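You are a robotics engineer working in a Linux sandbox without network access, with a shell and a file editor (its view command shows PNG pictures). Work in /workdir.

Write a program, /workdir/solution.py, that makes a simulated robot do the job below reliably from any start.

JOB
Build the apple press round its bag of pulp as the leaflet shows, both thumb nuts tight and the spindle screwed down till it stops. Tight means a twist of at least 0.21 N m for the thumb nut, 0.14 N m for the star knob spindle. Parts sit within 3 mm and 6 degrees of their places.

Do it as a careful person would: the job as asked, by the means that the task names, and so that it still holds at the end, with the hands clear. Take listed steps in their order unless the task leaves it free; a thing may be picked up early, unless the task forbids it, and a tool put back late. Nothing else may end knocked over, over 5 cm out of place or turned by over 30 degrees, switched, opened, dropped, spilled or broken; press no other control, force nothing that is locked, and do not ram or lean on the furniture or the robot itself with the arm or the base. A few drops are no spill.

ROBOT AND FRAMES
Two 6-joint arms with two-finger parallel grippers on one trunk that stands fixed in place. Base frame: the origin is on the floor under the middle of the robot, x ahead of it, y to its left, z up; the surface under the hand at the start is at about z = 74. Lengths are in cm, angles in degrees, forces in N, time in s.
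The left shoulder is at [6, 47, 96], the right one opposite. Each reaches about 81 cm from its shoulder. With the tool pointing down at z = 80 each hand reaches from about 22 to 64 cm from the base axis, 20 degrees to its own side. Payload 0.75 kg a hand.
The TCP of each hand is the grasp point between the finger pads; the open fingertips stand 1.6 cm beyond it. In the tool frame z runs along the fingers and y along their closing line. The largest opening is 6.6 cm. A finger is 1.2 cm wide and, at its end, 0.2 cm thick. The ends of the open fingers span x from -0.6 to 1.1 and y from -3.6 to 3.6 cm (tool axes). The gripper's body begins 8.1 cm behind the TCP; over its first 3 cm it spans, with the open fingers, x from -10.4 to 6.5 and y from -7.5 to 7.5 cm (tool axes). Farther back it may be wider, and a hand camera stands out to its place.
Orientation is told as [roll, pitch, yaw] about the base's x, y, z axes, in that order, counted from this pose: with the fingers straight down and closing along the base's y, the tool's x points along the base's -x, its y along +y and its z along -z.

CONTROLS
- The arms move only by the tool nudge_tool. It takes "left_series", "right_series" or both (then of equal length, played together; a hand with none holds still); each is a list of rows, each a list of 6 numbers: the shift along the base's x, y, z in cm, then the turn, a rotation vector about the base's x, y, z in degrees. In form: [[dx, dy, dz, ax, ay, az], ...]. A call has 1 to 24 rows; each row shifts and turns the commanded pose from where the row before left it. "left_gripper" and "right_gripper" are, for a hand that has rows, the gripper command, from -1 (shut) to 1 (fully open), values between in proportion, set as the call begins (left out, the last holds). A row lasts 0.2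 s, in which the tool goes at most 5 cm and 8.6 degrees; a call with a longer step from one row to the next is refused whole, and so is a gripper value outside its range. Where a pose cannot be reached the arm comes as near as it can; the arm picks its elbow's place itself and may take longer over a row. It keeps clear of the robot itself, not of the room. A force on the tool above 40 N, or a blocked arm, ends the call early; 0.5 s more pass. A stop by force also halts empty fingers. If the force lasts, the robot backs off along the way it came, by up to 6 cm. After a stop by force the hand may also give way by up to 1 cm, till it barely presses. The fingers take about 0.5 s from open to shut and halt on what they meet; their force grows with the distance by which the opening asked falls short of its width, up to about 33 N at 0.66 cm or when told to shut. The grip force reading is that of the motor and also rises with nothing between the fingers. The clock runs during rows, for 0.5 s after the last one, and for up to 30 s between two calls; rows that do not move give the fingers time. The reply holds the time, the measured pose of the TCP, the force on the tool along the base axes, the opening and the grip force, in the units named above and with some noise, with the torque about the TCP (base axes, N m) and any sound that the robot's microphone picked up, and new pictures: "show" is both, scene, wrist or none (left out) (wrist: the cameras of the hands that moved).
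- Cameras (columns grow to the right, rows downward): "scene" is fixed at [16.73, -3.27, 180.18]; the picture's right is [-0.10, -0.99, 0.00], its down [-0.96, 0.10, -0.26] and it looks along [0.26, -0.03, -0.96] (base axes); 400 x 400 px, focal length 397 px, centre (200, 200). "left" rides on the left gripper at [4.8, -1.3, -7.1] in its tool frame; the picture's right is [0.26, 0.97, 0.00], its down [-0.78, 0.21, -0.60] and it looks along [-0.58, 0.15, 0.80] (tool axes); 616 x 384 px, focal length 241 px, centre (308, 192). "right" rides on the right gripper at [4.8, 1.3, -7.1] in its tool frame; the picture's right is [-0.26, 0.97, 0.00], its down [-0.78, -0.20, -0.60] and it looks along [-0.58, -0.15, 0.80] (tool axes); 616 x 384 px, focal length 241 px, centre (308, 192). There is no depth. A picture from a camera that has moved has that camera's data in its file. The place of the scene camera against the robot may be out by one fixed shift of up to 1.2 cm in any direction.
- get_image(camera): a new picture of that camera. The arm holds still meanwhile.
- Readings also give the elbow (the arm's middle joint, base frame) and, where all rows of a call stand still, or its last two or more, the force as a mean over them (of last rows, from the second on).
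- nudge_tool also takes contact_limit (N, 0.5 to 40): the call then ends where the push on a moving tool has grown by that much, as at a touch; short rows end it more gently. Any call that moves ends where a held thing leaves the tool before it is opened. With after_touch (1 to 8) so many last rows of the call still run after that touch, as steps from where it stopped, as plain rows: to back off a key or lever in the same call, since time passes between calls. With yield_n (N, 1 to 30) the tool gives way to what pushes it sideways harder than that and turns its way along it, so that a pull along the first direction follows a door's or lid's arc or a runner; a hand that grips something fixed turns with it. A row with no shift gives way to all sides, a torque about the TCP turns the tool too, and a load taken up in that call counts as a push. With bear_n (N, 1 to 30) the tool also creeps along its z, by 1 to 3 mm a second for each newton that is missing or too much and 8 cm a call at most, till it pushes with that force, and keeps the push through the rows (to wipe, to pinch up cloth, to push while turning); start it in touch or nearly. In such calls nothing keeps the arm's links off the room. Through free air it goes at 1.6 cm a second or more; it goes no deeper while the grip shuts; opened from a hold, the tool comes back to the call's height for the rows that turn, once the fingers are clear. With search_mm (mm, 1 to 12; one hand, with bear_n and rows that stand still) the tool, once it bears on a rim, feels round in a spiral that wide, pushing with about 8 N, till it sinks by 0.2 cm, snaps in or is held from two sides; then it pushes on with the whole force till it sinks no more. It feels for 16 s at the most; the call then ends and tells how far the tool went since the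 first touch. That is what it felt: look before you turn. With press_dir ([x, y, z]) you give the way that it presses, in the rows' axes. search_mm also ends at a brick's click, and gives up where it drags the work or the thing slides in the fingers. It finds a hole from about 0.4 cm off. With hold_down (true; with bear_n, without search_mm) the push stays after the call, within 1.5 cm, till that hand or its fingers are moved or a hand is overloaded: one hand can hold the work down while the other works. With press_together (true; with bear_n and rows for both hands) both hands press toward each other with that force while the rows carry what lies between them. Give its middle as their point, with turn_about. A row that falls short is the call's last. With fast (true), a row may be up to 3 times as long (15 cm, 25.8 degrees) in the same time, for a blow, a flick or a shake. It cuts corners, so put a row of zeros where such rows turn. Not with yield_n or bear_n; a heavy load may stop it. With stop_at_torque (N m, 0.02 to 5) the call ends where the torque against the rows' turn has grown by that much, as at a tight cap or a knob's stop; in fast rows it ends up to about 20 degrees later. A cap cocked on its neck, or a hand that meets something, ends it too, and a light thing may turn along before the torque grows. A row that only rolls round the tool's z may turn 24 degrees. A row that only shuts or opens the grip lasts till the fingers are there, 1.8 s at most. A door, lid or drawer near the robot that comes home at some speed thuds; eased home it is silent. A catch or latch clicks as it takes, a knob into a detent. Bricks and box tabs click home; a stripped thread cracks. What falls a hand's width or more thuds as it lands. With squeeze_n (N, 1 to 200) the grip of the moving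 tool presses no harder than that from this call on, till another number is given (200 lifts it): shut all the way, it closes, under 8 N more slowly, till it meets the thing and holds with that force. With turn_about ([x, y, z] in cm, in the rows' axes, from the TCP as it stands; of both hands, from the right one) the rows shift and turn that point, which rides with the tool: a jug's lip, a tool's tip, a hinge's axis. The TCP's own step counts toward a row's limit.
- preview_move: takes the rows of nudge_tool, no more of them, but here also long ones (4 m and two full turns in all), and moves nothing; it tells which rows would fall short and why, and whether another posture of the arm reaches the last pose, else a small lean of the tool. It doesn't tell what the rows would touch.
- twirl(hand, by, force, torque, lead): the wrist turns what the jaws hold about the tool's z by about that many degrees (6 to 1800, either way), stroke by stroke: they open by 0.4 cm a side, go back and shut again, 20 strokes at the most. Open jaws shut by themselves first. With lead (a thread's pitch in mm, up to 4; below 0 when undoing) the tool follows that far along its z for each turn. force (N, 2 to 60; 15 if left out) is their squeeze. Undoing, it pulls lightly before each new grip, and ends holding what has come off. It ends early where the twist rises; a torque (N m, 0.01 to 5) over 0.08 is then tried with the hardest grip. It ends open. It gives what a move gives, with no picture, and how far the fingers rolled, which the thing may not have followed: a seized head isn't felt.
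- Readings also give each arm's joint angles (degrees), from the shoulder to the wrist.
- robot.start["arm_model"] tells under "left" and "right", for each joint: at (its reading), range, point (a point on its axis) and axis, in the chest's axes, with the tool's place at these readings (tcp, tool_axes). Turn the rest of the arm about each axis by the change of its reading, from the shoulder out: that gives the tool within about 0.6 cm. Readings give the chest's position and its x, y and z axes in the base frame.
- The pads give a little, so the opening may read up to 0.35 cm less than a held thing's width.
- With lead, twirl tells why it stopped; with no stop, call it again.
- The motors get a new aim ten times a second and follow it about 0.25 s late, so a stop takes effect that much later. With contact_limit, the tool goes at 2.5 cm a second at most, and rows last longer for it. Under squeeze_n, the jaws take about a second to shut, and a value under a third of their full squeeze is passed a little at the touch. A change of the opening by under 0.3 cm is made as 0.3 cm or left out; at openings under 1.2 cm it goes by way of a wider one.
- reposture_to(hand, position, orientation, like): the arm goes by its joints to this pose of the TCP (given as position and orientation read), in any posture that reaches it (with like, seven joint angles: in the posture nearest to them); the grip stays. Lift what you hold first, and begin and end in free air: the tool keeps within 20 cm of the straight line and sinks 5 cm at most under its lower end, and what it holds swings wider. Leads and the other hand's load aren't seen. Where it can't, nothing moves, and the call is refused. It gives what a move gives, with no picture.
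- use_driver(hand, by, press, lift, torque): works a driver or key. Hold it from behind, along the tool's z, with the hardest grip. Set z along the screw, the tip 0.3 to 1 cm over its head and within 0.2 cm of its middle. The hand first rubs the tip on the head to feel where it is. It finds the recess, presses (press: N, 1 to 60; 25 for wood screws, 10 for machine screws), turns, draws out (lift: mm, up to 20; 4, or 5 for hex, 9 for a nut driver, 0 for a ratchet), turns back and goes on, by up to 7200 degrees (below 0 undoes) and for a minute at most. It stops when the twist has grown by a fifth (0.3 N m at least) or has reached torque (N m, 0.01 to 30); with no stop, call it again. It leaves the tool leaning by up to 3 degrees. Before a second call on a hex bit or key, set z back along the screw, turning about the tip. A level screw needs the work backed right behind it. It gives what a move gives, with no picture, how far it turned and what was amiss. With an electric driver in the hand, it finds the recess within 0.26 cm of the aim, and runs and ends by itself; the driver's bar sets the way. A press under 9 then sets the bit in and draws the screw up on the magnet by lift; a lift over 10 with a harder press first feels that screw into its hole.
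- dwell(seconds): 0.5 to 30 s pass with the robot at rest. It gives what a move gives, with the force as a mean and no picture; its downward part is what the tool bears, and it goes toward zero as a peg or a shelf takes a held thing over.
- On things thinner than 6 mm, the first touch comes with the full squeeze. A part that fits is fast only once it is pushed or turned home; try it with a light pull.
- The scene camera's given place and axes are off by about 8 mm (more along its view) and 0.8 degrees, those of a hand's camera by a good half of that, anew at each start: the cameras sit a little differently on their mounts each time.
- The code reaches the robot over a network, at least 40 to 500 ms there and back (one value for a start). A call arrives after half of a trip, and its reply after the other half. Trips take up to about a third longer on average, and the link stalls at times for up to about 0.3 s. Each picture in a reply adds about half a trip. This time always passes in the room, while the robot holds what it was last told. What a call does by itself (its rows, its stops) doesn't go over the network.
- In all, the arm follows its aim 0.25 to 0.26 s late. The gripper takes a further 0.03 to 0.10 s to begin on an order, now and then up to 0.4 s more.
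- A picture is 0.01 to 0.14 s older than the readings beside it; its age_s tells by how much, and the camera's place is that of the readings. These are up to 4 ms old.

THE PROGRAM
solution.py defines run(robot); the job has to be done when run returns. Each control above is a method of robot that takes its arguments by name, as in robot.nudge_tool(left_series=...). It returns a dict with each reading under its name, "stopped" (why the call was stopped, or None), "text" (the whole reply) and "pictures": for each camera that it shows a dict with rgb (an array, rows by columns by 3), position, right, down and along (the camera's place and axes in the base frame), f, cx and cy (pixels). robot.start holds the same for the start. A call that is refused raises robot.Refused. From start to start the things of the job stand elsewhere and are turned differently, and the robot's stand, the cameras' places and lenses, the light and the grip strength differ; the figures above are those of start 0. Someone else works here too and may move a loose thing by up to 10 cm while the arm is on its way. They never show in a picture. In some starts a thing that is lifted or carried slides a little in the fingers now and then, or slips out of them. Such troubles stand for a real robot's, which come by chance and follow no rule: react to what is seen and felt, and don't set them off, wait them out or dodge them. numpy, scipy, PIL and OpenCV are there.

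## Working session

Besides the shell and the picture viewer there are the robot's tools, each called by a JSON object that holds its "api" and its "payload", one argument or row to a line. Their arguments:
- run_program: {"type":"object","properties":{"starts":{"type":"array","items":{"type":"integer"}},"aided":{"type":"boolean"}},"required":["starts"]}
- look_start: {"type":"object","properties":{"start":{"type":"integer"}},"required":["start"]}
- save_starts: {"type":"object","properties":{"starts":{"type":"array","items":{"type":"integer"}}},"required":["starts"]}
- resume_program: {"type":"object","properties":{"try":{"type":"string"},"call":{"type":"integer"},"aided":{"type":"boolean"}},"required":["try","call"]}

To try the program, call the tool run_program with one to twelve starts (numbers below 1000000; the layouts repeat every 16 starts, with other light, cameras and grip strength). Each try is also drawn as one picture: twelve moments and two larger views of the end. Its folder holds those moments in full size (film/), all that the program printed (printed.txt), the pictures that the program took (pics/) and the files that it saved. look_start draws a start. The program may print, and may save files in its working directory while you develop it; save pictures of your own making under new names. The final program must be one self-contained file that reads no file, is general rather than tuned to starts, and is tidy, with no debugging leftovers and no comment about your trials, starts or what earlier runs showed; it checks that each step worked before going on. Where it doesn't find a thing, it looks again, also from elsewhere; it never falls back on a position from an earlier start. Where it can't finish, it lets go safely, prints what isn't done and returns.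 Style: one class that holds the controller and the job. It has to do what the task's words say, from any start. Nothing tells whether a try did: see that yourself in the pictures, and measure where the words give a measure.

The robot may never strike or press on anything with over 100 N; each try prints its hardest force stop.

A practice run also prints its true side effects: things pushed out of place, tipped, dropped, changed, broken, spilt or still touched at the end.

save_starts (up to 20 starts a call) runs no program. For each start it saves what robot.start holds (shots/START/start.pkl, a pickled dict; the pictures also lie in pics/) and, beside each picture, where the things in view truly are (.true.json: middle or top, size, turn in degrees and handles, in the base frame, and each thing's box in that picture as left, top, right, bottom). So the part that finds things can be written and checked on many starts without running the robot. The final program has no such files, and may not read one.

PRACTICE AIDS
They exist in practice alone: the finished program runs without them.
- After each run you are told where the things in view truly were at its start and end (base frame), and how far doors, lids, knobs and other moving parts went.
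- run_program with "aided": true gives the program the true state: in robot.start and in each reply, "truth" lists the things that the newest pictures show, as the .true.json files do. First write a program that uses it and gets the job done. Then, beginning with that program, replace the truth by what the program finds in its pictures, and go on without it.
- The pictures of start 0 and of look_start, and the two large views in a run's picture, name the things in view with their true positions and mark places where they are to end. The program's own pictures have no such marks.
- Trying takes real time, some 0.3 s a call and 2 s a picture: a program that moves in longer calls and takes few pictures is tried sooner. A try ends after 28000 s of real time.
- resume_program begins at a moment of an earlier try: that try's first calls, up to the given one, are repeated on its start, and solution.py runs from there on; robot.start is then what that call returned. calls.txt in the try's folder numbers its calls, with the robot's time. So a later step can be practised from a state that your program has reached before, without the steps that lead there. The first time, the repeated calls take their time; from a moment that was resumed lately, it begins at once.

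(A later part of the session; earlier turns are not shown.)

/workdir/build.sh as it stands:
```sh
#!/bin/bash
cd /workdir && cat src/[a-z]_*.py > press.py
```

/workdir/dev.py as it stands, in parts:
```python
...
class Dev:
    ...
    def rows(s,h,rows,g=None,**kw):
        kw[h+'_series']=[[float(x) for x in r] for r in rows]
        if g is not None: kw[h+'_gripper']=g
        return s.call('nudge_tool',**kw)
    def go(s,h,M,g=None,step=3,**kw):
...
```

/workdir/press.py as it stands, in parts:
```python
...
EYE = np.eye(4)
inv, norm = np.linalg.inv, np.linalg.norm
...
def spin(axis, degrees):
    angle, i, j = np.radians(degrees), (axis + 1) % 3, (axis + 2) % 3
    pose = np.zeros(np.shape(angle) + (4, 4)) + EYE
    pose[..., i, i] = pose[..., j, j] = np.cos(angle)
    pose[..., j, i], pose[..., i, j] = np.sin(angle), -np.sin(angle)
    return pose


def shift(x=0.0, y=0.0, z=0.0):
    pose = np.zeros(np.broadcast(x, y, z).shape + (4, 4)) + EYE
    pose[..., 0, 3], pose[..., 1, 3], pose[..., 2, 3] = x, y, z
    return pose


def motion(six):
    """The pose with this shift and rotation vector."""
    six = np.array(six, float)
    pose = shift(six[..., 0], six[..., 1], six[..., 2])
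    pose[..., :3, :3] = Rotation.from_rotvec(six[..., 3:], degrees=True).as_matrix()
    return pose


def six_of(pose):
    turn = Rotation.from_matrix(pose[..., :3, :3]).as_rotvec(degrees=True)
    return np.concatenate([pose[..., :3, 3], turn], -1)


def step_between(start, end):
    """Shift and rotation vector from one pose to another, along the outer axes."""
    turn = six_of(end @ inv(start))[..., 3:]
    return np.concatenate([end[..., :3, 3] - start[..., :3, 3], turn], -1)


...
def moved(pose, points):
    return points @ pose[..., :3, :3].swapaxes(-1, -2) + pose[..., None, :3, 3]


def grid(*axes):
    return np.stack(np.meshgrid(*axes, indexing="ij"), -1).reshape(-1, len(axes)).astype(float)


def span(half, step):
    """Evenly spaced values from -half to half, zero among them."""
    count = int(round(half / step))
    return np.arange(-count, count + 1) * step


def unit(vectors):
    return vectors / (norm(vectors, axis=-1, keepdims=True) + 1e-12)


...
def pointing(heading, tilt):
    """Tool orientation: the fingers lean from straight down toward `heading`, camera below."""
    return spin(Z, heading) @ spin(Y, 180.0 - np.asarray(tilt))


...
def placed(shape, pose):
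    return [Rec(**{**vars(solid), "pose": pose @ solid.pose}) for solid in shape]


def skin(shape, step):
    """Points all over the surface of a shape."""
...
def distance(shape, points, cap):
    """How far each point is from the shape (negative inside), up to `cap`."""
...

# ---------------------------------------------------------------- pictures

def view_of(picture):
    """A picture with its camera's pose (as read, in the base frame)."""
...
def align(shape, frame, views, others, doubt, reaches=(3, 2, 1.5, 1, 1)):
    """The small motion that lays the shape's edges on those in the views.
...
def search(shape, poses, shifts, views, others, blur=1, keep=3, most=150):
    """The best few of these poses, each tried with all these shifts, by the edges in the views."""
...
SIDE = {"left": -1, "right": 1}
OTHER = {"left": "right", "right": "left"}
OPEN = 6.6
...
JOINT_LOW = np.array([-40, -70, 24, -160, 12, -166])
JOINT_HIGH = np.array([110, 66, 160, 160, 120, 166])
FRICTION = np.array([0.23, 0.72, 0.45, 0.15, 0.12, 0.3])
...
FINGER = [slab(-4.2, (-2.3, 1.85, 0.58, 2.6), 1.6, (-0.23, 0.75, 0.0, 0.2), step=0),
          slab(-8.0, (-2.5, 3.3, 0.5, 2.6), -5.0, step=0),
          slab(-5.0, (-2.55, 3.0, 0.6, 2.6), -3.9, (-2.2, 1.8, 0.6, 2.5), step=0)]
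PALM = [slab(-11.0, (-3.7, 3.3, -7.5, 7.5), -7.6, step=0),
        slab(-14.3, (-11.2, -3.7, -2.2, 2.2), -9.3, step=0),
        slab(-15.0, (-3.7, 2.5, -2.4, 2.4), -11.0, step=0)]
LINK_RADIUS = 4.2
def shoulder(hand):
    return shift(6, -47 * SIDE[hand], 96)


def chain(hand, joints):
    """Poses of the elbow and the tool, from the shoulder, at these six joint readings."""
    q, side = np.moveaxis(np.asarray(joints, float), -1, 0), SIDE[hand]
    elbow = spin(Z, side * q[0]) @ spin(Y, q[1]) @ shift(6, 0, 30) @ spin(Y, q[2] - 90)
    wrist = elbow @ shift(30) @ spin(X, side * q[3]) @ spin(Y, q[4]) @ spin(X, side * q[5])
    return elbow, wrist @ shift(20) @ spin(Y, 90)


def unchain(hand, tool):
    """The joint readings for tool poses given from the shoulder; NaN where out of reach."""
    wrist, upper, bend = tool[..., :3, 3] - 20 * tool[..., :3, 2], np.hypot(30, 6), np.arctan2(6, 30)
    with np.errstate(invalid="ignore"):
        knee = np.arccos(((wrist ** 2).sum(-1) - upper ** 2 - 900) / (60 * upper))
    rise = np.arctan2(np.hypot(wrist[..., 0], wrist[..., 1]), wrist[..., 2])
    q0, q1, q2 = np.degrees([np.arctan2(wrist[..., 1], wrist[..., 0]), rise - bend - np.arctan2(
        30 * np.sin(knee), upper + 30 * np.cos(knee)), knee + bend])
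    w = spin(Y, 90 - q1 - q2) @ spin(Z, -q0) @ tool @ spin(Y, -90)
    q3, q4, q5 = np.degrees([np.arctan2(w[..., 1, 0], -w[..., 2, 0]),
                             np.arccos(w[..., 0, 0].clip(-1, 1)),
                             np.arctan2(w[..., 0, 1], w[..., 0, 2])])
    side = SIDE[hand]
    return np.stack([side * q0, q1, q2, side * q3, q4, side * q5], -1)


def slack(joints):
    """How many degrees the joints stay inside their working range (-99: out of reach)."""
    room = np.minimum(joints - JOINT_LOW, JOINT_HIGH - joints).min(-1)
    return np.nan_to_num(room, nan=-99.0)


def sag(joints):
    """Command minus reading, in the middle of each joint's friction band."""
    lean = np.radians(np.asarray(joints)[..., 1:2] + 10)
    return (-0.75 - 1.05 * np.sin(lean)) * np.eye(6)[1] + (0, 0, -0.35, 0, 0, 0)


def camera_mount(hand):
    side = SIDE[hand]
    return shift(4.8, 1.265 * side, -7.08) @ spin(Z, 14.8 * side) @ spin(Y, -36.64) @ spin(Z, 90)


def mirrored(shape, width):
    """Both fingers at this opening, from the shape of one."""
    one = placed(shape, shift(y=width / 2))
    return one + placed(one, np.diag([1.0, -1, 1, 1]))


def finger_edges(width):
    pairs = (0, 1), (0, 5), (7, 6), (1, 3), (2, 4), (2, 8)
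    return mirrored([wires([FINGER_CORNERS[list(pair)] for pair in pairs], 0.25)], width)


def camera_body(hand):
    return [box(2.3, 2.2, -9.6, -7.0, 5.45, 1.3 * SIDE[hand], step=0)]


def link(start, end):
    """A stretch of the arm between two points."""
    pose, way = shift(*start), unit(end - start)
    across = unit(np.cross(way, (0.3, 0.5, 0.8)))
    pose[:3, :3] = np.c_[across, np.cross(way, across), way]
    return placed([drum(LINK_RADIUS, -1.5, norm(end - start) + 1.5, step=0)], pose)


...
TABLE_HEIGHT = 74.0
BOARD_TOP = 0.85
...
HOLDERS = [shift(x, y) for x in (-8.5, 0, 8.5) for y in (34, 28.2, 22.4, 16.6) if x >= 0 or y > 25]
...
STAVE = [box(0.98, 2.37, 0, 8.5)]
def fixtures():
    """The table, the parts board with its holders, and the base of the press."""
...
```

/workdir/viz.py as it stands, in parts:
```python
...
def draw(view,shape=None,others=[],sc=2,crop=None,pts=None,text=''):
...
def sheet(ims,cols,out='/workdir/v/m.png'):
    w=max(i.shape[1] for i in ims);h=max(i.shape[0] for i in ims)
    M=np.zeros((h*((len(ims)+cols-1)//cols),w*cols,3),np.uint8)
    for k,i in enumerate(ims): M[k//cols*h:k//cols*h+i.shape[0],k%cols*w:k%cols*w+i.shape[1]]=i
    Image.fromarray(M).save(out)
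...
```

```bash
cd /workdir && cat > src/e_ctl.py <<'E'

# ---------------------------------------------------------------- controller and job

class Trouble(Exception):
    """A step didn't work out."""


FINGER_SKIN = skin(FINGER[:1], 0.45), skin(FINGER[1:], 1.0)
SIGHT = unit(np.array([-0.27, 0.0, 1.0]))
CALIBRATION_DOUBT = np.array([1.5, 1.5, 1.5, 4, 4, 4] + [3] * 3 + [2] * 3 + [0.15] * 3 + [0.3] * 3)
FIX_NOISE = np.diag(np.square([0.02] * 3 + [0.04] * 3))


class PressBuilder:
    def __init__(self, robot):
        self.robot = robot
        self.base = EYE
        self.fixed = fixtures()
        self.parts = []
        self.arms = {hand: Rec(
            aim=None, trim=np.zeros(6), calibration=np.zeros(18), fixes=[], synced=False,
            mount=camera_mount(hand), held=None, grip=None,
            palm=skin(PALM + camera_body(hand), 1.1)) for hand in SIDE}
        self.note_reply(robot.start)
        for arm in self.arms.values():
            arm.aim = arm.joints + sag(arm.joints)

    # -- readings and the arms' model

    def note_reply(self, reply):
        for hand, arm in self.arms.items():
            pose = shift(*reply[f"{hand}_position"])
            turn = Rotation.from_euler("xyz", reply[f"{hand}_orientation"], degrees=True)
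            pose[:3, :3] = turn.as_matrix()
            arm.joints = unchain(hand, inv(shoulder(hand)) @ pose @ spin(Y, 180))
            arm.width = reply[f"{hand}_grip_width"]
            arm.force = np.array(reply[f"{hand}_contact_force"])
            arm.torque = np.array(reply[f"{hand}_ft_torque"])
        return reply

    def call(self, control, **arguments):
        return self.note_reply(getattr(self.robot, control)(**arguments))

    def ends(self, hand, calibration=None):
        """The calibrated shoulder pose, joint offsets and tool offset."""
        c = self.arms[hand].calibration if calibration is None else calibration
        return self.base @ shoulder(hand) @ motion(c[6:12]), c[:6], motion(c[12:])

    def tool(self, hand, joints=None, calibration=None):
        """Where the tool truly is at these joint readings (by default, the newest)."""
        root, offsets, flange = self.ends(hand, calibration)
        joints = self.arms[hand].joints if joints is None else joints
        return root @ chain(hand, joints + offsets)[1] @ flange

    def joints_for(self, hand, tool):
        root, offsets, flange = self.ends(hand)
        return unchain(hand, inv(root) @ tool @ inv(flange)) - offsets

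    def spine(self, hand, joints):
        """The elbow, the wrist and the back of the gripper."""
        root, offsets, _ = self.ends(hand)
        elbow, tool = [root @ pose for pose in chain(hand, joints + offsets)]
        return np.concatenate([elbow[..., None, :3, 3],
                               moved(tool, np.array([[0, 0, -20.0], [0, 0, -17.0]]))], -2)

    def body(self, hand, joints=None, width=None):
        """The arm and its gripper as a shape."""
        arm = self.arms[hand]
        joints = arm.joints if joints is None else joints
        elbow, wrist, back = self.spine(hand, joints)
        gripper = mirrored(FINGER, arm.width if width is None else width) + PALM + camera_body(hand)
        return placed(gripper, self.tool(hand, joints)) + link(elbow, wrist) + link(wrist, back)

    # -- what stands where

    def pose_of(self, part):
        for hand, arm in self.arms.items():
            if arm.held is part:
                return self.tool(hand) @ arm.grip
        return part.pose

    def things(self, *leave_out):
        """The fixtures and every part whose place is known."""
        shape = list(self.fixed)
        for part in self.parts:
            if part.pose is not None and not any(part is other for other in leave_out):
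                shape += placed(part.kind.shape, self.pose_of(part))
        return shape

    def clearance(self, hand, joints, obstacles, width=None, load=None, cap=2.0):
        """The least gap from the arm, and the points `load` that it carries, to the obstacles."""
        arm, joints = self.arms[hand], np.reshape(joints, (-1, 6))
        sets = [(arm.palm, 0.6)] + ([] if load is None else [(load, 0.0)])
        for points, pad in zip(FINGER_SKIN, (0.0, 0.4)):
            one = points + (0, (arm.width if width is None else width) / 2, 0)
            sets.append((np.vstack([one, one * (1, -1, 1)]), pad))
        local = np.vstack([points for points, _ in sets])
        pads = np.concatenate([np.full(len(points), pad) for points, pad in sets])
        gaps = distance(obstacles, moved(self.tool(hand, joints), local).reshape(-1, 3), cap + 0.6)
        elbow, wrist, back = np.moveaxis(self.spine(hand, joints), 1, 0)
        axis = np.stack([back] + [wrist + (elbow - wrist) * k / 12 for k in range(13)], 1)
        links = distance(obstacles, axis.reshape(-1, 3), cap + LINK_RADIUS) - LINK_RADIUS
        return np.minimum((gaps.reshape(len(joints), -1) - pads).min(1),
                          links.reshape(len(joints), -1).min(1))

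    def load_of(self, hand):
        arm = self.arms[hand]
        return None if arm.held is None else moved(arm.grip, arm.held.kind.skin)

    # -- moving

    def send(self, hand, aims, **options):
        """Runs the arm through these joint commands."""
        arm = self.arms[hand]
        poses = chain(hand, np.vstack([arm.aim, aims]))[1]
        rows = []
        for row in step_between(poses[:-1], poses[1:]):
            count = int(max(norm(row[:3]) / 4.5, norm(row[3:]) / 8)) + 1
            rows += [(row / count).tolist()] * count
        for first in range(0, len(rows), 24):
            reply = self.call("nudge_tool", **{f"{hand}_series": rows[first:first + 24]}, **options)
            if reply["stopped"] or any("out of reach" in key for key in reply):
                arm.aim, arm.synced = arm.joints + sag(arm.joints) + arm.trim, False
                raise Trouble(f"the {hand} arm stopped short: {reply['stopped']}")
        arm.aim = np.array(aims[-1])

    def follow(self, hand, path):
        """Runs the arm through these joint readings, making up for sag and friction."""
        arm = self.arms[hand]
        way = np.diff(np.vstack([arm.joints, path]), axis=0)
        self.send(hand, path + sag(path) + arm.trim + FRICTION * np.clip(way / 0.05, -1, 1))

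    def sync(self, hand):
        """Sets the commanded pose to a known one. The hand has to be in free air."""
        arm = self.arms[hand]
        aim = np.clip(arm.joints, JOINT_LOW, JOINT_HIGH) + sag(arm.joints)
        pose = shoulder(hand) @ chain(hand, aim)[1] @ spin(Y, 180)
        angles = Rotation.from_matrix(pose[:3, :3]).as_euler("xyz", degrees=True)
        arm.synced = True
        try:
            self.call("reposture_to", hand=hand, position=pose[:3, 3].tolist(),
                      orientation=angles.tolist(), like=np.insert(aim, 2, 0).tolist())
        except self.robot.Refused:
            return
        arm.aim, arm.trim = aim, np.zeros(6)

    def sweep(self, hand, start, end, step):
        """Joint readings from start to end, so that no point of the hand moves more than `step`."""
        lengths = abs(end - start) * (1.2, 1.2, 0.8, 0.4, 0.45, 0.2)
        count = int(norm(lengths) / step) + 1
        return start + (end - start) * np.arange(1, count + 1)[:, None] / count

    def route(self, hand, goal, margin=1.2):
        """Way points to these joint readings that keep clear of everything, or None."""
        arm = self.arms[hand]
        obstacles, load = self.things(arm.held) + self.body(OTHER[hand]), self.load_of(hand)
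        ends = np.array([arm.joints, goal])
        tools = self.tool(hand, ends)
        at_ends = self.clearance(hand, ends, obstacles, load=load).clip(None, margin) - 0.15

        def clear(start, end):
            path = self.sweep(hand, start, end, 1.5)
            away = cdist(self.tool(hand, path)[:, :3, 3], tools[:, :3, 3])
            need = np.minimum((at_ends + 0.15 * away).min(1), margin)
            return all((self.clearance(hand, path[k::3], obstacles, load=load) >= need[k::3]).all()
                       for k in range(min(3, len(path))))

        def stations(k):
            """Poses over an end of the way, also drawn back toward the shoulder."""
            back = unit((self.ends(hand)[0] - tools[k])[:3, 3] * (1, 1, 0))
            steps = [(0, 4), (0, 8), (3, 7), (0, 13), (5, 12), (10, 4), (10, 16), (18, 12), (16, 24)]
            joints = self.joints_for(hand, np.array(
                [shift(*(back * b + (0, 0, up))) @ tools[k] for b, up in steps]))
            return [ends[k]] + list(joints[slack(joints) > -3]) + [self.rest(hand)]

        first, last, known = stations(0), stations(1), {}

        def usable(k, index, joints):
            if (k, index) not in known:
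                known[k, index] = not index or clear(ends[k], joints)
            return known[k, index]

        for i, j in sorted(np.ndindex(len(first), len(last)), key=lambda p: sum(p) + max(p)):
            if usable(0, i, first[i]) and usable(1, j, last[j]) and clear(first[i], last[j]):
                return [first[i]][:i] + [last[j]][:j] + [goal]
        return None

    def travel(self, hand, goal):
        """Takes the arm through free air to these joint readings."""
        arm = self.arms[hand]
        stops = self.route(hand, goal)
        if stops is None and norm(self.arms[OTHER[hand]].joints - self.rest(OTHER[hand])) > 5:
            way = self.route(OTHER[hand], self.rest(OTHER[hand]))
            self.run_through(OTHER[hand], way or [])
            stops = self.route(hand, goal)
        if stops is None:
            raise Trouble(f"no free way for the {hand} arm")
        self.run_through(hand, stops)
        if not arm.synced:
            self.sync(hand)

    def run_through(self, hand, stops):
        arm = self.arms[hand]
        for stop in stops:
            count = len(self.sweep(hand, arm.joints, stop, 4.0 if arm.held is None else 2.5)) + 2
            eased = (1 - np.cos(np.pi * np.arange(1, count + 1) / count))[:, None] / 2
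            self.follow(hand, arm.joints + (stop - arm.joints) * eased)

    def rest(self, hand):
        return np.array([12.0, -25, 112, 0, 80, 0])

    def set_opening(self, hand, width, **options):
        command = np.interp(width, (0, 1.01, 2.11, 3.31, 4.99, OPEN), (-1, -0.7, -0.35, 0, 0.5, 1))
        self.call("nudge_tool", **{f"{hand}_series": [[0.0] * 6], f"{hand}_gripper": float(command)},
                  **options)

    # -- looking

    def picture(self, camera):
        return view_of(self.robot.get_image(camera=camera)["pictures"][camera])

    def snap(self, hand):
        """A picture from a hand's camera, posed by the arm's readings."""
        view = self.picture(hand)
        view.hand, view.width = hand, self.arms[hand].width
        view.joints = unchain(hand, inv(shoulder(hand)) @ view.pose @ inv(camera_mount(hand)))
        view.other = self.arms[OTHER[hand]].joints, self.arms[OTHER[hand]].width
        return self.posed(view)

    def posed(self, view, change=EYE):
        tool = inv(change) @ self.tool(view.hand, view.joints)
        view.pose = tool @ self.arms[view.hand].mount
        view.robot = placed(mirrored(FINGER, view.width), tool) + self.body(
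            OTHER[view.hand], *view.other)
        return view

    def landmarks(self):
        """What serves to place a camera, and what merely hides it."""
        steady = [part for part in self.parts if part.steady]
        rest = [part for part in self.parts if not part.steady]
        return self.things(*rest), self.things(*steady)[len(self.fixed):]

    def fix(self, view, doubt, start=EYE, reaches=(2, 1.5, 1, 1)):
        """Places a camera by the edges of the fixtures."""
        marks, others = self.landmarks()
        fit = align(placed(marks, start), view.pose, [view], placed(others, start), doubt, reaches)
        fit.change = fit.change @ start
        return fit

    def learn(self, view, fit, doubt):
        """Adds a camera fix to the arm's calibration."""
        firm = fit.firmness + 1e-3 * np.eye(6)
        rest = np.linalg.solve(firm, fit.six / np.square(doubt)).clip(-0.5, 0.5)
        tool = inv(fit.change) @ view.pose @ inv(motion(rest))
        weight = np.linalg.cholesky(inv(inv(firm) + FIX_NOISE)).T
        self.arms[view.hand].fixes.append((view.joints, tool, weight))

    def calibrate(self, hand, rounds):
        """Fits joint offsets and the poses of shoulder and tool to the camera fixes."""
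        arm = self.arms[hand]
        joints, cameras, weights = [np.array(column) for column in zip(*arm.fixes)]

        def misses(calibration):
            six = six_of(inv(cameras) @ self.tool(hand, joints, calibration) @ arm.mount)
            return (weights @ six[..., None])[..., 0]

        for _ in range(rounds):
            miss = misses(arm.calibration)
            trust = 1 / np.sqrt(1 + (miss ** 2).mean(1, keepdims=True) / 4)
            rates = np.array([((misses(arm.calibration + 0.01 * way) - miss) * trust).ravel() / 0.01
                              for way in np.eye(18)])
            prior = 1 / CALIBRATION_DOUBT ** 2
            arm.calibration = arm.calibration - np.linalg.solve(
                rates @ rates.T + np.diag(prior),
                rates @ (miss * trust).ravel() + prior * arm.calibration)

    def look(self, hand):
        """A picture from a hand's camera, placed as exactly as the fixtures in it allow."""
        view, doubt = self.snap(hand), [0.08] * 3 + [0.12] * 3
        fit = self.fix(view, doubt)
        if fit.share < 0.4 or fit.count < 60:
            return view
        self.learn(view, fit, doubt)
        self.posed(view, fit.change)
        self.calibrate(hand, 1)
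        return view

    def sight_poses(self, hand, target, headings, tilts, ranges):
        """Tool poses from which the camera has the target in the free part of its picture."""
        heading, tilt, away = grid(headings, tilts, ranges).T
        to_target = np.asarray(target) - self.ends(hand)[0][:3, 3]
        poses = pointing(heading + np.degrees(np.arctan2(to_target[1], to_target[0])), tilt)
        reach = self.arms[hand].mount[:3, 3] + away[:, None] * SIGHT
        poses[:, :3, 3] = target - (poses[:, :3, :3] @ reach[..., None])[..., 0]
        return poses, np.c_[heading, tilt, away]

    def find_press(self):
        """Sets the press frame roughly, from the scene camera."""
        marks = self.landmarks()[0]
        for _ in range(3):
            view = self.picture("scene")
            view.robot = self.body("left") + self.body("right")
            poses = search(marks, [shift(48, 0, TABLE_HEIGHT) @ spin(Z, a) for a in span(20, 2)],
                           grid(span(16, 0.4), span(24, 0.4), [0]), [view], [], 2, 4, 300)
            fits = [align(placed(marks, pose), pose, [view], [], [2] * 6) for pose in poses]
            fit, pose = max(zip(fits, poses), key=lambda pair: pair[0].share)
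            if fit.share > 0.55:
                x, y, _, _, _, yaw = six_of(fit.change @ pose)
                self.base = inv(shift(x, y, TABLE_HEIGHT) @ spin(Z, yaw))
                return
        raise Trouble("the press is not to be seen")

    def fit_mount(self, hand, views):
        """Finds how the camera sits on the gripper, from the fingers in its pictures."""
        mount = camera_mount(hand)
        own = [Rec(**{**vars(view), "pose": mount, "robot": [], "maps": {}}) for view in views]
        edges = finger_edges(views[0].width)
        starts = search(edges, [EYE], grid(*[span(1.3, 0.1)] * 3), own[:4], [], 2, 2, 60)
        fits = [align(placed(edges, start), mount, own, [], [0.5] * 3 + [0.1] * 3, (5, 4, 3, 2, 1, 1))
                for start in starts]
        fit, start = max(zip(fits, starts), key=lambda pair: pair[0].share)
        self.arms[hand].mount = inv(fit.change @ start) @ mount

    def wide_fix(self, view):
        """Places a camera whose pose is only roughly known."""
        marks, doubt = self.landmarks()[0], [1.5] * 3 + [3] * 3
        fit = self.fix(view, doubt, reaches=(4, 3, 2, 1.5, 1, 1))
        if fit.share < 0.7:
            frame = view.pose
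            starts = search(marks, frame @ spin(Z, span(10, 2)) @ inv(frame),
                            grid(span(6, 0.2), span(6, 0.2), span(1.5, 1.5)) @ frame[:3, :3].T,
                            [view], [], 2, 4)
            fits = [self.fix(view, doubt, start, (6, 4, 3, 2, 1.5, 1, 1)) for start in starts]
            fit = max(fits + [fit], key=lambda one: one.share)
        return fit, doubt

    def survey_views(self, hand, spots):
        """Pictures of these spots, each given with a heading and a tilt for the hand."""
        views = []
        for x, y, heading, tilt in spots:
            poses, how = self.sight_poses(hand, (x, y, 0), heading + span(30, 15), tilt + span(30, 5),
                                          (26, 30, 34))
            joints = self.joints_for(hand, poses)
            front = moved(poses, PALM[1].corners)[..., X].max(1)
            good = (slack(joints) > 5) & (poses[:, Z, 3] > 22) & (front < 15)
            cost = norm((how - (heading, tilt, 26)) * (0.4, 1, 2), axis=1) + 1e3 * ~good
            for k in np.argsort(cost)[:8]:
                if good[k] and self.route(hand, joints[k], 2.0):
                    self.travel(hand, joints[k])
                    views.append(self.snap(hand))
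                    break
        self.travel(hand, self.rest(hand))
        return views

    def survey(self):
        """Calibrates both arms on the fixtures. Returns the pictures, which cover the table."""
        views = []
        for hand, side in SIDE.items():
            spots = [(0, -4, 0, 20), (0, 0, 45, 35), (-2, 0, -45, 5), (-12, 0, 10, -5), (6, 8, -10, 40),
                     (-12, 18, 0, -10), (8, 20, -30, 10), (14, 30, 0, 25), (2, 32, 40, -10),
                     (-14, 38, 0, -10), (4, 45, -20, 5), (0, 12, 70, 45)]
            own = self.survey_views(hand, [(x, -side * y, side * a, b) for x, y, a, b in spots])
            self.fit_mount(hand, own)
            for least in (0.62, 0.55):
                self.arms[hand].fixes = []
                for view in own:
                    fit, doubt = self.wide_fix(self.posed(view))
                    if fit.share > least and fit.count > 150:
                        self.learn(view, fit, doubt)
                        if least > 0.6:
                            self.calibrate(hand, 3)
                if len(self.arms[hand].fixes) < 5:
                    raise Trouble(f"the {hand} camera doesn't make out the press")
                self.calibrate(hand, 4)
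            views += own
        return [self.posed(view) for view in views]

    def wake(self):
        """Opens the hands and draws them up and back to their resting places."""
        for hand, arm in self.arms.items():
            self.set_opening(hand, OPEN)
            high = shift(z=8) @ self.tool(hand)
            if self.tool(hand)[Z, 3] < TABLE_HEIGHT + 30 and slack(self.joints_for(hand, high)) > 0:
                self.run_through(hand, [self.joints_for(hand, high)])
            self.run_through(hand, [self.rest(hand)])
            self.sync(hand)
E
./build.sh
cat > devrun.py <<'E'
"""Development harness: logging, picture store, checkpoints."""
import pickle, time, sys, os, traceback
from viz import *
import press
def log(*a):
    with open('log.txt','a') as f: print(*a,file=f)
def slim(v): return Rec(**{**vars(v),'rgb':v.rgb.astype(np.uint8),'tone':None,'maps':{}})
def fat(v):
    w=view_of(dict(rgb=v.rgb,position=[0,0,0],right=[1,0,0],down=[0,1,0],along=[0,0,1],f=v.f,cx=0,cy=0)); v.rgb=w.rgb; v.tone=w.tone; return v
E
cat > solution.py <<'E'
import sys; sys.path.insert(0,'/workdir')
from devrun import *
class B(PressBuilder):
    def wide_fix(s,view):
        fit,d=super().wide_fix(view); log('fix',view.hand,round(fit.share,2),fit.count,six_of(inv(view.pose)@fit.change@view.pose)); return fit,d
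    def travel(s,h,g):
        super().travel(h,g); log('travel',h,s.arms[h].joints-g,s.tool(h)[:3,3]-s.tool(h,g)[:3,3],s.tool(h)[:3,3])
def run(robot):
    t=time.time(); b=B(robot)
    k=Rec(shape=STAVE,skin=skin(STAVE,.5))
    b.parts=[Rec(kind=k,pose=H@shift(z=BOARD_TOP),steady=True) for H in HOLDERS]
    b.wake(); b.find_press(); log('base',six_of(inv(b.base)))
    views=b.survey()
    for h,a in b.arms.items(): log(h,a.calibration,six_of(inv(camera_mount(h))@a.mount),len(a.fixes))
    sc=b.picture('scene'); r=robot.get_image(camera='scene')
    b.robot=None
    pickle.dump(dict(views=[slim(v) for v in views],state=vars(b),scene=slim(sc),truth=r.get('truth')),open('survey.pkl','wb'))
    log('time',time.time()-t,time.process_time())
E
```

```text
(no output)
```

{"api": "run_program", "payload": {
  "starts": [0],
  "aided": true
}}

```text
start 0: the program ran to its end; ended at 129 s after 63 calls; force stops 0; side effects: none; picture: runs/012_start0/film.png
truly, at the start (base frame, cm): stave middle [56.5, 26.0, 79.1], turned -90.0 degrees; stave middle [56.5, 20.2, 79.1], turned -90.0 degrees; stave middle [56.5, 14.4, 79.1], turned -90.0 degrees; stave middle [56.5, 8.6, 79.1], turned -90.0 degrees; stave middle [48.0, 26.0, 79.1], turned -90.0 degrees; stave middle [48.0, 20.2, 79.1], turned -90.0 degrees; stave middle [48.0, 14.4, 79.1], turned -90.0 degrees; stave middle [48.0, 8.6, 79.1], turned -90.0 degrees; stave middle [39.5, 26.0, 79.1], turned -90.0 degrees; stave middle [39.5, 20.2, 79.1], turned -90.0 degrees; steel hoop middle [32.5, -29.8, 75.8], turned 12.0 degrees; apple pulp bag middle [41.0, -44.1, 78.9], turned -95.0 degrees; pressing plate middle [50.5, -27.0, 76.8], turned -90.0 degrees; cross beam middle [58.5, -34.0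, 76.9], turned -90.0 degrees; black sleeve middle [31.5, 12.4, 76.7], turned 36.0 degrees; black sleeve middle [27.7, -2.3, 74.8], turned -91.0 degrees
truly, at the end (base frame, cm): stave middle [56.5, 26.0, 79.1], turned -90.0 degrees; stave middle [56.5, 20.2, 79.1], turned -90.0 degrees; stave middle [56.5, 14.4, 79.1], turned -90.0 degrees; stave middle [56.5, 8.6, 79.1], turned -90.0 degrees; stave middle [48.0, 26.0, 79.1], turned -90.0 degrees; stave middle [48.0, 20.2, 79.1], turned -90.0 degrees; stave middle [48.0, 14.4, 79.1], turned -90.0 degrees; stave middle [48.0, 8.6, 79.1], turned -90.0 degrees; stave middle [39.5, 26.0, 79.1], turned -90.0 degrees; stave middle [39.5, 20.2, 79.1], turned -90.0 degrees; steel hoop middle [32.5, -29.8, 75.8], turned 12.0 degrees; apple pulp bag middle [41.0, -44.1, 78.9], turned -95.0 degrees; pressing plate middle [50.5, -27.0, 76.8], turned -90.0 degrees; cross beam middle [58.5, -34.0, 76.9], turned -90.0 degrees; black sleeve middle [31.5, 12.4, 76.7], turned 36.0 degrees; black sleeve middle [27.7, -2.3, 74.8], turned -91.0 degrees
```

```bash
cd /workdir && cat runs/012*/log.txt; grep -n -i repost runs/012*/calls.txt | cut -c1-300
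```

```text
base [ 47.25 -11.06  74.     0.     0.    -0.25]
travel left [-0.08  0.02 -0.44 -0.01  0.62  0.03] [0.03 0.11 0.19] [-5.95  7.3  22.99]
travel left [ 0.05  0.08 -0.51 -0.24  0.35  0.18] [0.03 0.01 0.18] [ 0.04 12.7  22.98]
travel left [-0.03 -0.48  1.07  0.04 -0.6  -0.14] [-0.05  0.11 -0.1 ] [-9.26  7.97 23.72]
travel left [ 0.01 -0.18  0.38 -0.01 -0.1  -0.05] [-0.05  0.07 -0.04] [-13.32   8.54  24.61]
travel left [ 0.07  0.03 -0.17  0.02  0.34 -0.19] [-0.08 -0.02  0.04] [-3.49 16.49 22.84]
travel left [-0.01 -0.16  0.01  0.01 -0.05  0.04] [ 0.01 -0.01  0.14] [-10.48  18.08  22.21]
travel left [ 0.05  0.03 -0.06 -0.27  0.35  0.05] [-0.04  0.1   0.  ] [-0.28 22.45 24.65]
travel left [0.16 0.   0.09 0.16 0.11 0.07] [-0.15 -0.13 -0.07] [ 3.14 36.66 22.73]
travel left [-0.12 -0.39  0.24 -0.09  0.08 -0.06] [-0.02  0.18  0.25] [ 3.45 31.81 22.32]
travel left [-0.12 -0.53  0.33 -0.19 -0.2   0.01] [-0.    0.17  0.17] [-12.59  38.71  22.24]
travel left [ 0.03 -0.26  0.48  0.06 -0.14  0.06] [-0.17 -0.   -0.03] [ 2.38 45.83 22.03]
travel left [ 0.04  0.09 -0.22 -0.1   0.13  0.11] [ 0.01 -0.02  0.02] [ 4.05 24.01 22.82]
travel left [ 0.33 -0.27  0.19 -0.31 -0.22  0.09] [-0.05 -0.04  0.03] [-14.91  52.29  33.84]
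fix left 0.46 395 [ 2.65 -0.16 -0.64 -0.22  1.52 -2.98]
fix left 0.44 321 [ 2.73 -0.7  -1.82  0.53  1.17 -2.26]
fix left 0.58 618 [ 2.05  0.19 -0.82 -1.62  2.7  -3.73]
fix left 0.69 435 [ 0.99 -1.41 -1.1  -1.59  4.34 -2.25]
fix left 0.79 559 [-0.12  0.1   0.07 -0.34 -0.11 -0.04]
fix left 0.77 784 [-0.03 -0.09  0.16 -0.18  0.44  0.06]
fix left 0.77 717 [-0.01  0.12  0.16  0.15  0.01  0.08]
fix left 0.79 497 [-0.03  0.01  0.08  0.18  0.01  0.02]
fix left 0.79 849 [-0.02 -0.05  0.07 -0.11  0.03 -0.03]
fix left 0.76 843 [ 0.07 -0.04  0.01 -0.07 -0.05  0.1 ]
fix left 0.78 297 [ 0.05  0.03  0.02  0.08 -0.04 -0.03]
fix left 0.78 502 [-0.04 -0.    0.03 -0.07  0.06 -0.02]
fix left 0.77 388 [ 0.02 -0.08  0.03 -0.08  0.06 -0.01]
fix left 0.76 324 [ 0.01 -0.06  0.04 -0.06  0.02 -0.04]
fix left 0.78 629 [-0.02 -0.03  0.   -0.04  0.07  0.05]
fix left 0.73 433 [ 0.04 -0.06  0.03 -0.02 -0.02  0.05]
fix left 0.79 559 [-0.02  0.01 -0.02  0.04  0.06  0.02]
fix left 0.77 784 [ 0.01 -0.01  0.   -0.02 -0.   -0.04]
fix left 0.77 717 [-0.    0.04 -0.    0.05 -0.05 -0.  ]
fix left 0.79 497 [-0.04  0.05  0.    0.1   0.07  0.06]
fix left 0.79 849 [-0.01 -0.03  0.01 -0.06  0.03 -0.05]
fix left 0.76 843 [ 0.04 -0.02  0.02 -0.06 -0.05  0.09]
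fix left 0.78 296 [ 0.03  0.03  0.01  0.06 -0.04 -0.02]
fix left 0.78 502 [-0.02 -0.01  0.02 -0.04  0.04  0.  ]
travel right [-0.04  0.06  0.34 -0.02  0.    0.03] [-0.1  -0.14 -0.25] [-8.24 -5.87 22.55]
travel right [ 0.04 -0.09  0.11 -0.09  0.32  0.04] [-0.17 -0.04 -0.01] [  0.29 -12.72  22.79]
travel right [-0.13 -0.06 -0.18 -0.14  0.24 -0.03] [ 0.1  -0.13  0.15] [-3.05 -1.36 22.21]
travel right [ 0.01 -0.43  0.45 -0.24 -0.37  0.04] [ 0.01 -0.1   0.12] [-11.41  -1.67  22.18]
travel right [-0.04 -0.33  0.24  0.07 -0.03 -0.28] [-0.09 -0.07  0.1 ] [ -5.44 -13.75  22.9 ]
travel right [-0.03  0.05  0.11  0.1   0.05  0.02] [-0.07 -0.02 -0.07] [-10.7  -18.66  22.  ]
travel right [-0.14 -0.15  0.52  0.18 -0.01 -0.13] [-0.2  -0.14 -0.19] [ -0.75 -19.65  24.46]
travel right [ 0.02 -0.37  0.37 -0.09 -0.01  0.26] [-0.19 -0.02  0.05] [  1.4  -32.68  22.85]
travel right [-0.25 -0.25  0.35  0.09 -0.03  0.07] [-0.13 -0.18  0.03] [  3.35 -32.48  22.1 ]
travel right [ 0.07 -0.23  0.03 -0.08 -0.01  0.07] [-0.01  0.01  0.1 ] [-13.28 -39.31  22.17]
travel right [ 0.05 -0.19  0.35 -0.01  0.05  0.25] [-0.16  0.07 -0.02] [  2.24 -45.44  22.04]
travel right [-0.23 -0.1   0.45 -0.1  -0.22 -0.17] [-0.07 -0.23 -0.16] [  3.46 -24.42  22.64]
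travel right [ 0.24 -0.59  0.4  -0.3   0.09  0.48] [-0.27 -0.05  0.03] [-14.77 -30.4   33.84]
fix right 0.8 513 [ 2.61  1.23  1.97 -2.47 -0.02  1.61]
fix right 0.8 835 [ 0.2  -0.09  0.11  0.38 -0.04  0.4 ]
fix right 0.77 358 [-0.1  -0.14  0.02 -0.1  -0.11 -0.18]
fix right 0.8 928 [ 0.06  0.02 -0.02  0.06 -0.03 -0.02]
fix right 0.76 312 [ 0.05  0.06 -0.05  0.02 -0.05 -0.02]
fix right 0.78 204 [ 0.14  0.24 -0.02  0.23 -0.2  -0.01]
fix right 0.74 87 [ 0.24  0.05 -0.05 -0.08 -0.26 -0.24]
fix right 0.74 43 [ 0.16 -0.08 -0.34 -0.87  0.02 -0.53]
fix right 0.59 50 [-0.02 -0.41  0.3  -0.02  0.26  0.77]
fix right 0.71 45 [-0.09 -0.31  1.86  0.88  0.57  0.2 ]
fix right 0.71 20 [ 0.12 -0.11 -0.11 -0.   -0.4  -0.29]
fix right 0.77 874 [0.02 0.06 0.04 0.05 0.02 0.02]
fix right 0.8 513 [-0.06 -0.04  0.07 -0.03  0.06  0.04]
fix right 0.8 835 [-0.   -0.07  0.03 -0.06 -0.02  0.04]
fix right 0.77 358 [-0.04  0.01  0.    0.02  0.06 -0.01]
fix right 0.8 928 [ 0.01 -0.01 -0.02  0.   -0.01 -0.02]
fix right 0.75 312 [ 0.02  0.03 -0.02  0.04 -0.02 -0.01]
fix right 0.78 204 [ 0.12  0.21 -0.02  0.25 -0.16  0.  ]
fix right 0.74 87 [ 0.24  0.06 -0.04 -0.05 -0.27 -0.24]
fix right 0.74 43 [ 0.16 -0.08 -0.34 -0.87  0.01 -0.53]
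fix right 0.59 50 [ 0.09 -0.51  0.24 -0.18  0.09  0.75]
fix right 0.72 45 [-0.1  -0.28  1.87  0.92  0.58  0.21]
fix right 0.71 20 [ 0.1  -0.11 -0.09  0.01 -0.39 -0.29]
fix right 0.77 874 [0.01 0.03 0.03 0.02 0.01 0.  ]
left [-0.14 -0.23 -0.36  2.1   2.41 -5.09  0.18 -2.69 -0.14 -0.2   0.25  0.23  0.13 -0.02  0.03  0.06  0.11  0.03] [ 0.09 -0.16  0.28 -0.21  0.02  0.08] 12
right [-0.12  0.64 -0.28  0.21  2.36 -1.6  -0.31 -2.91  0.03 -0.05 -0.54 -0.21  0.13  0.03 -0.02  0.03  0.24 -0.01] [ 0.03 -0.11  0.64  0.12 -0.2  -0.27] 7
time 62.38159942626953 11.789605759
3:3 5.5 s reposture_to
8:8 17.1 s reposture_to
```

```bash
cd /workdir && cat > t1.py <<'E'
from devrun import *
D=pickle.load(open(sys.argv[1]+'/survey.pkl','rb')); b=PressBuilder.__new__(PressBuilder); vars(b).update(D['state'])
V=[fat(v) for v in D['views']]
sheet([draw(v,b.things(),sc=.78) for v in V],4)
E
python t1.py runs/012_start0
```

```text
(no output)
```

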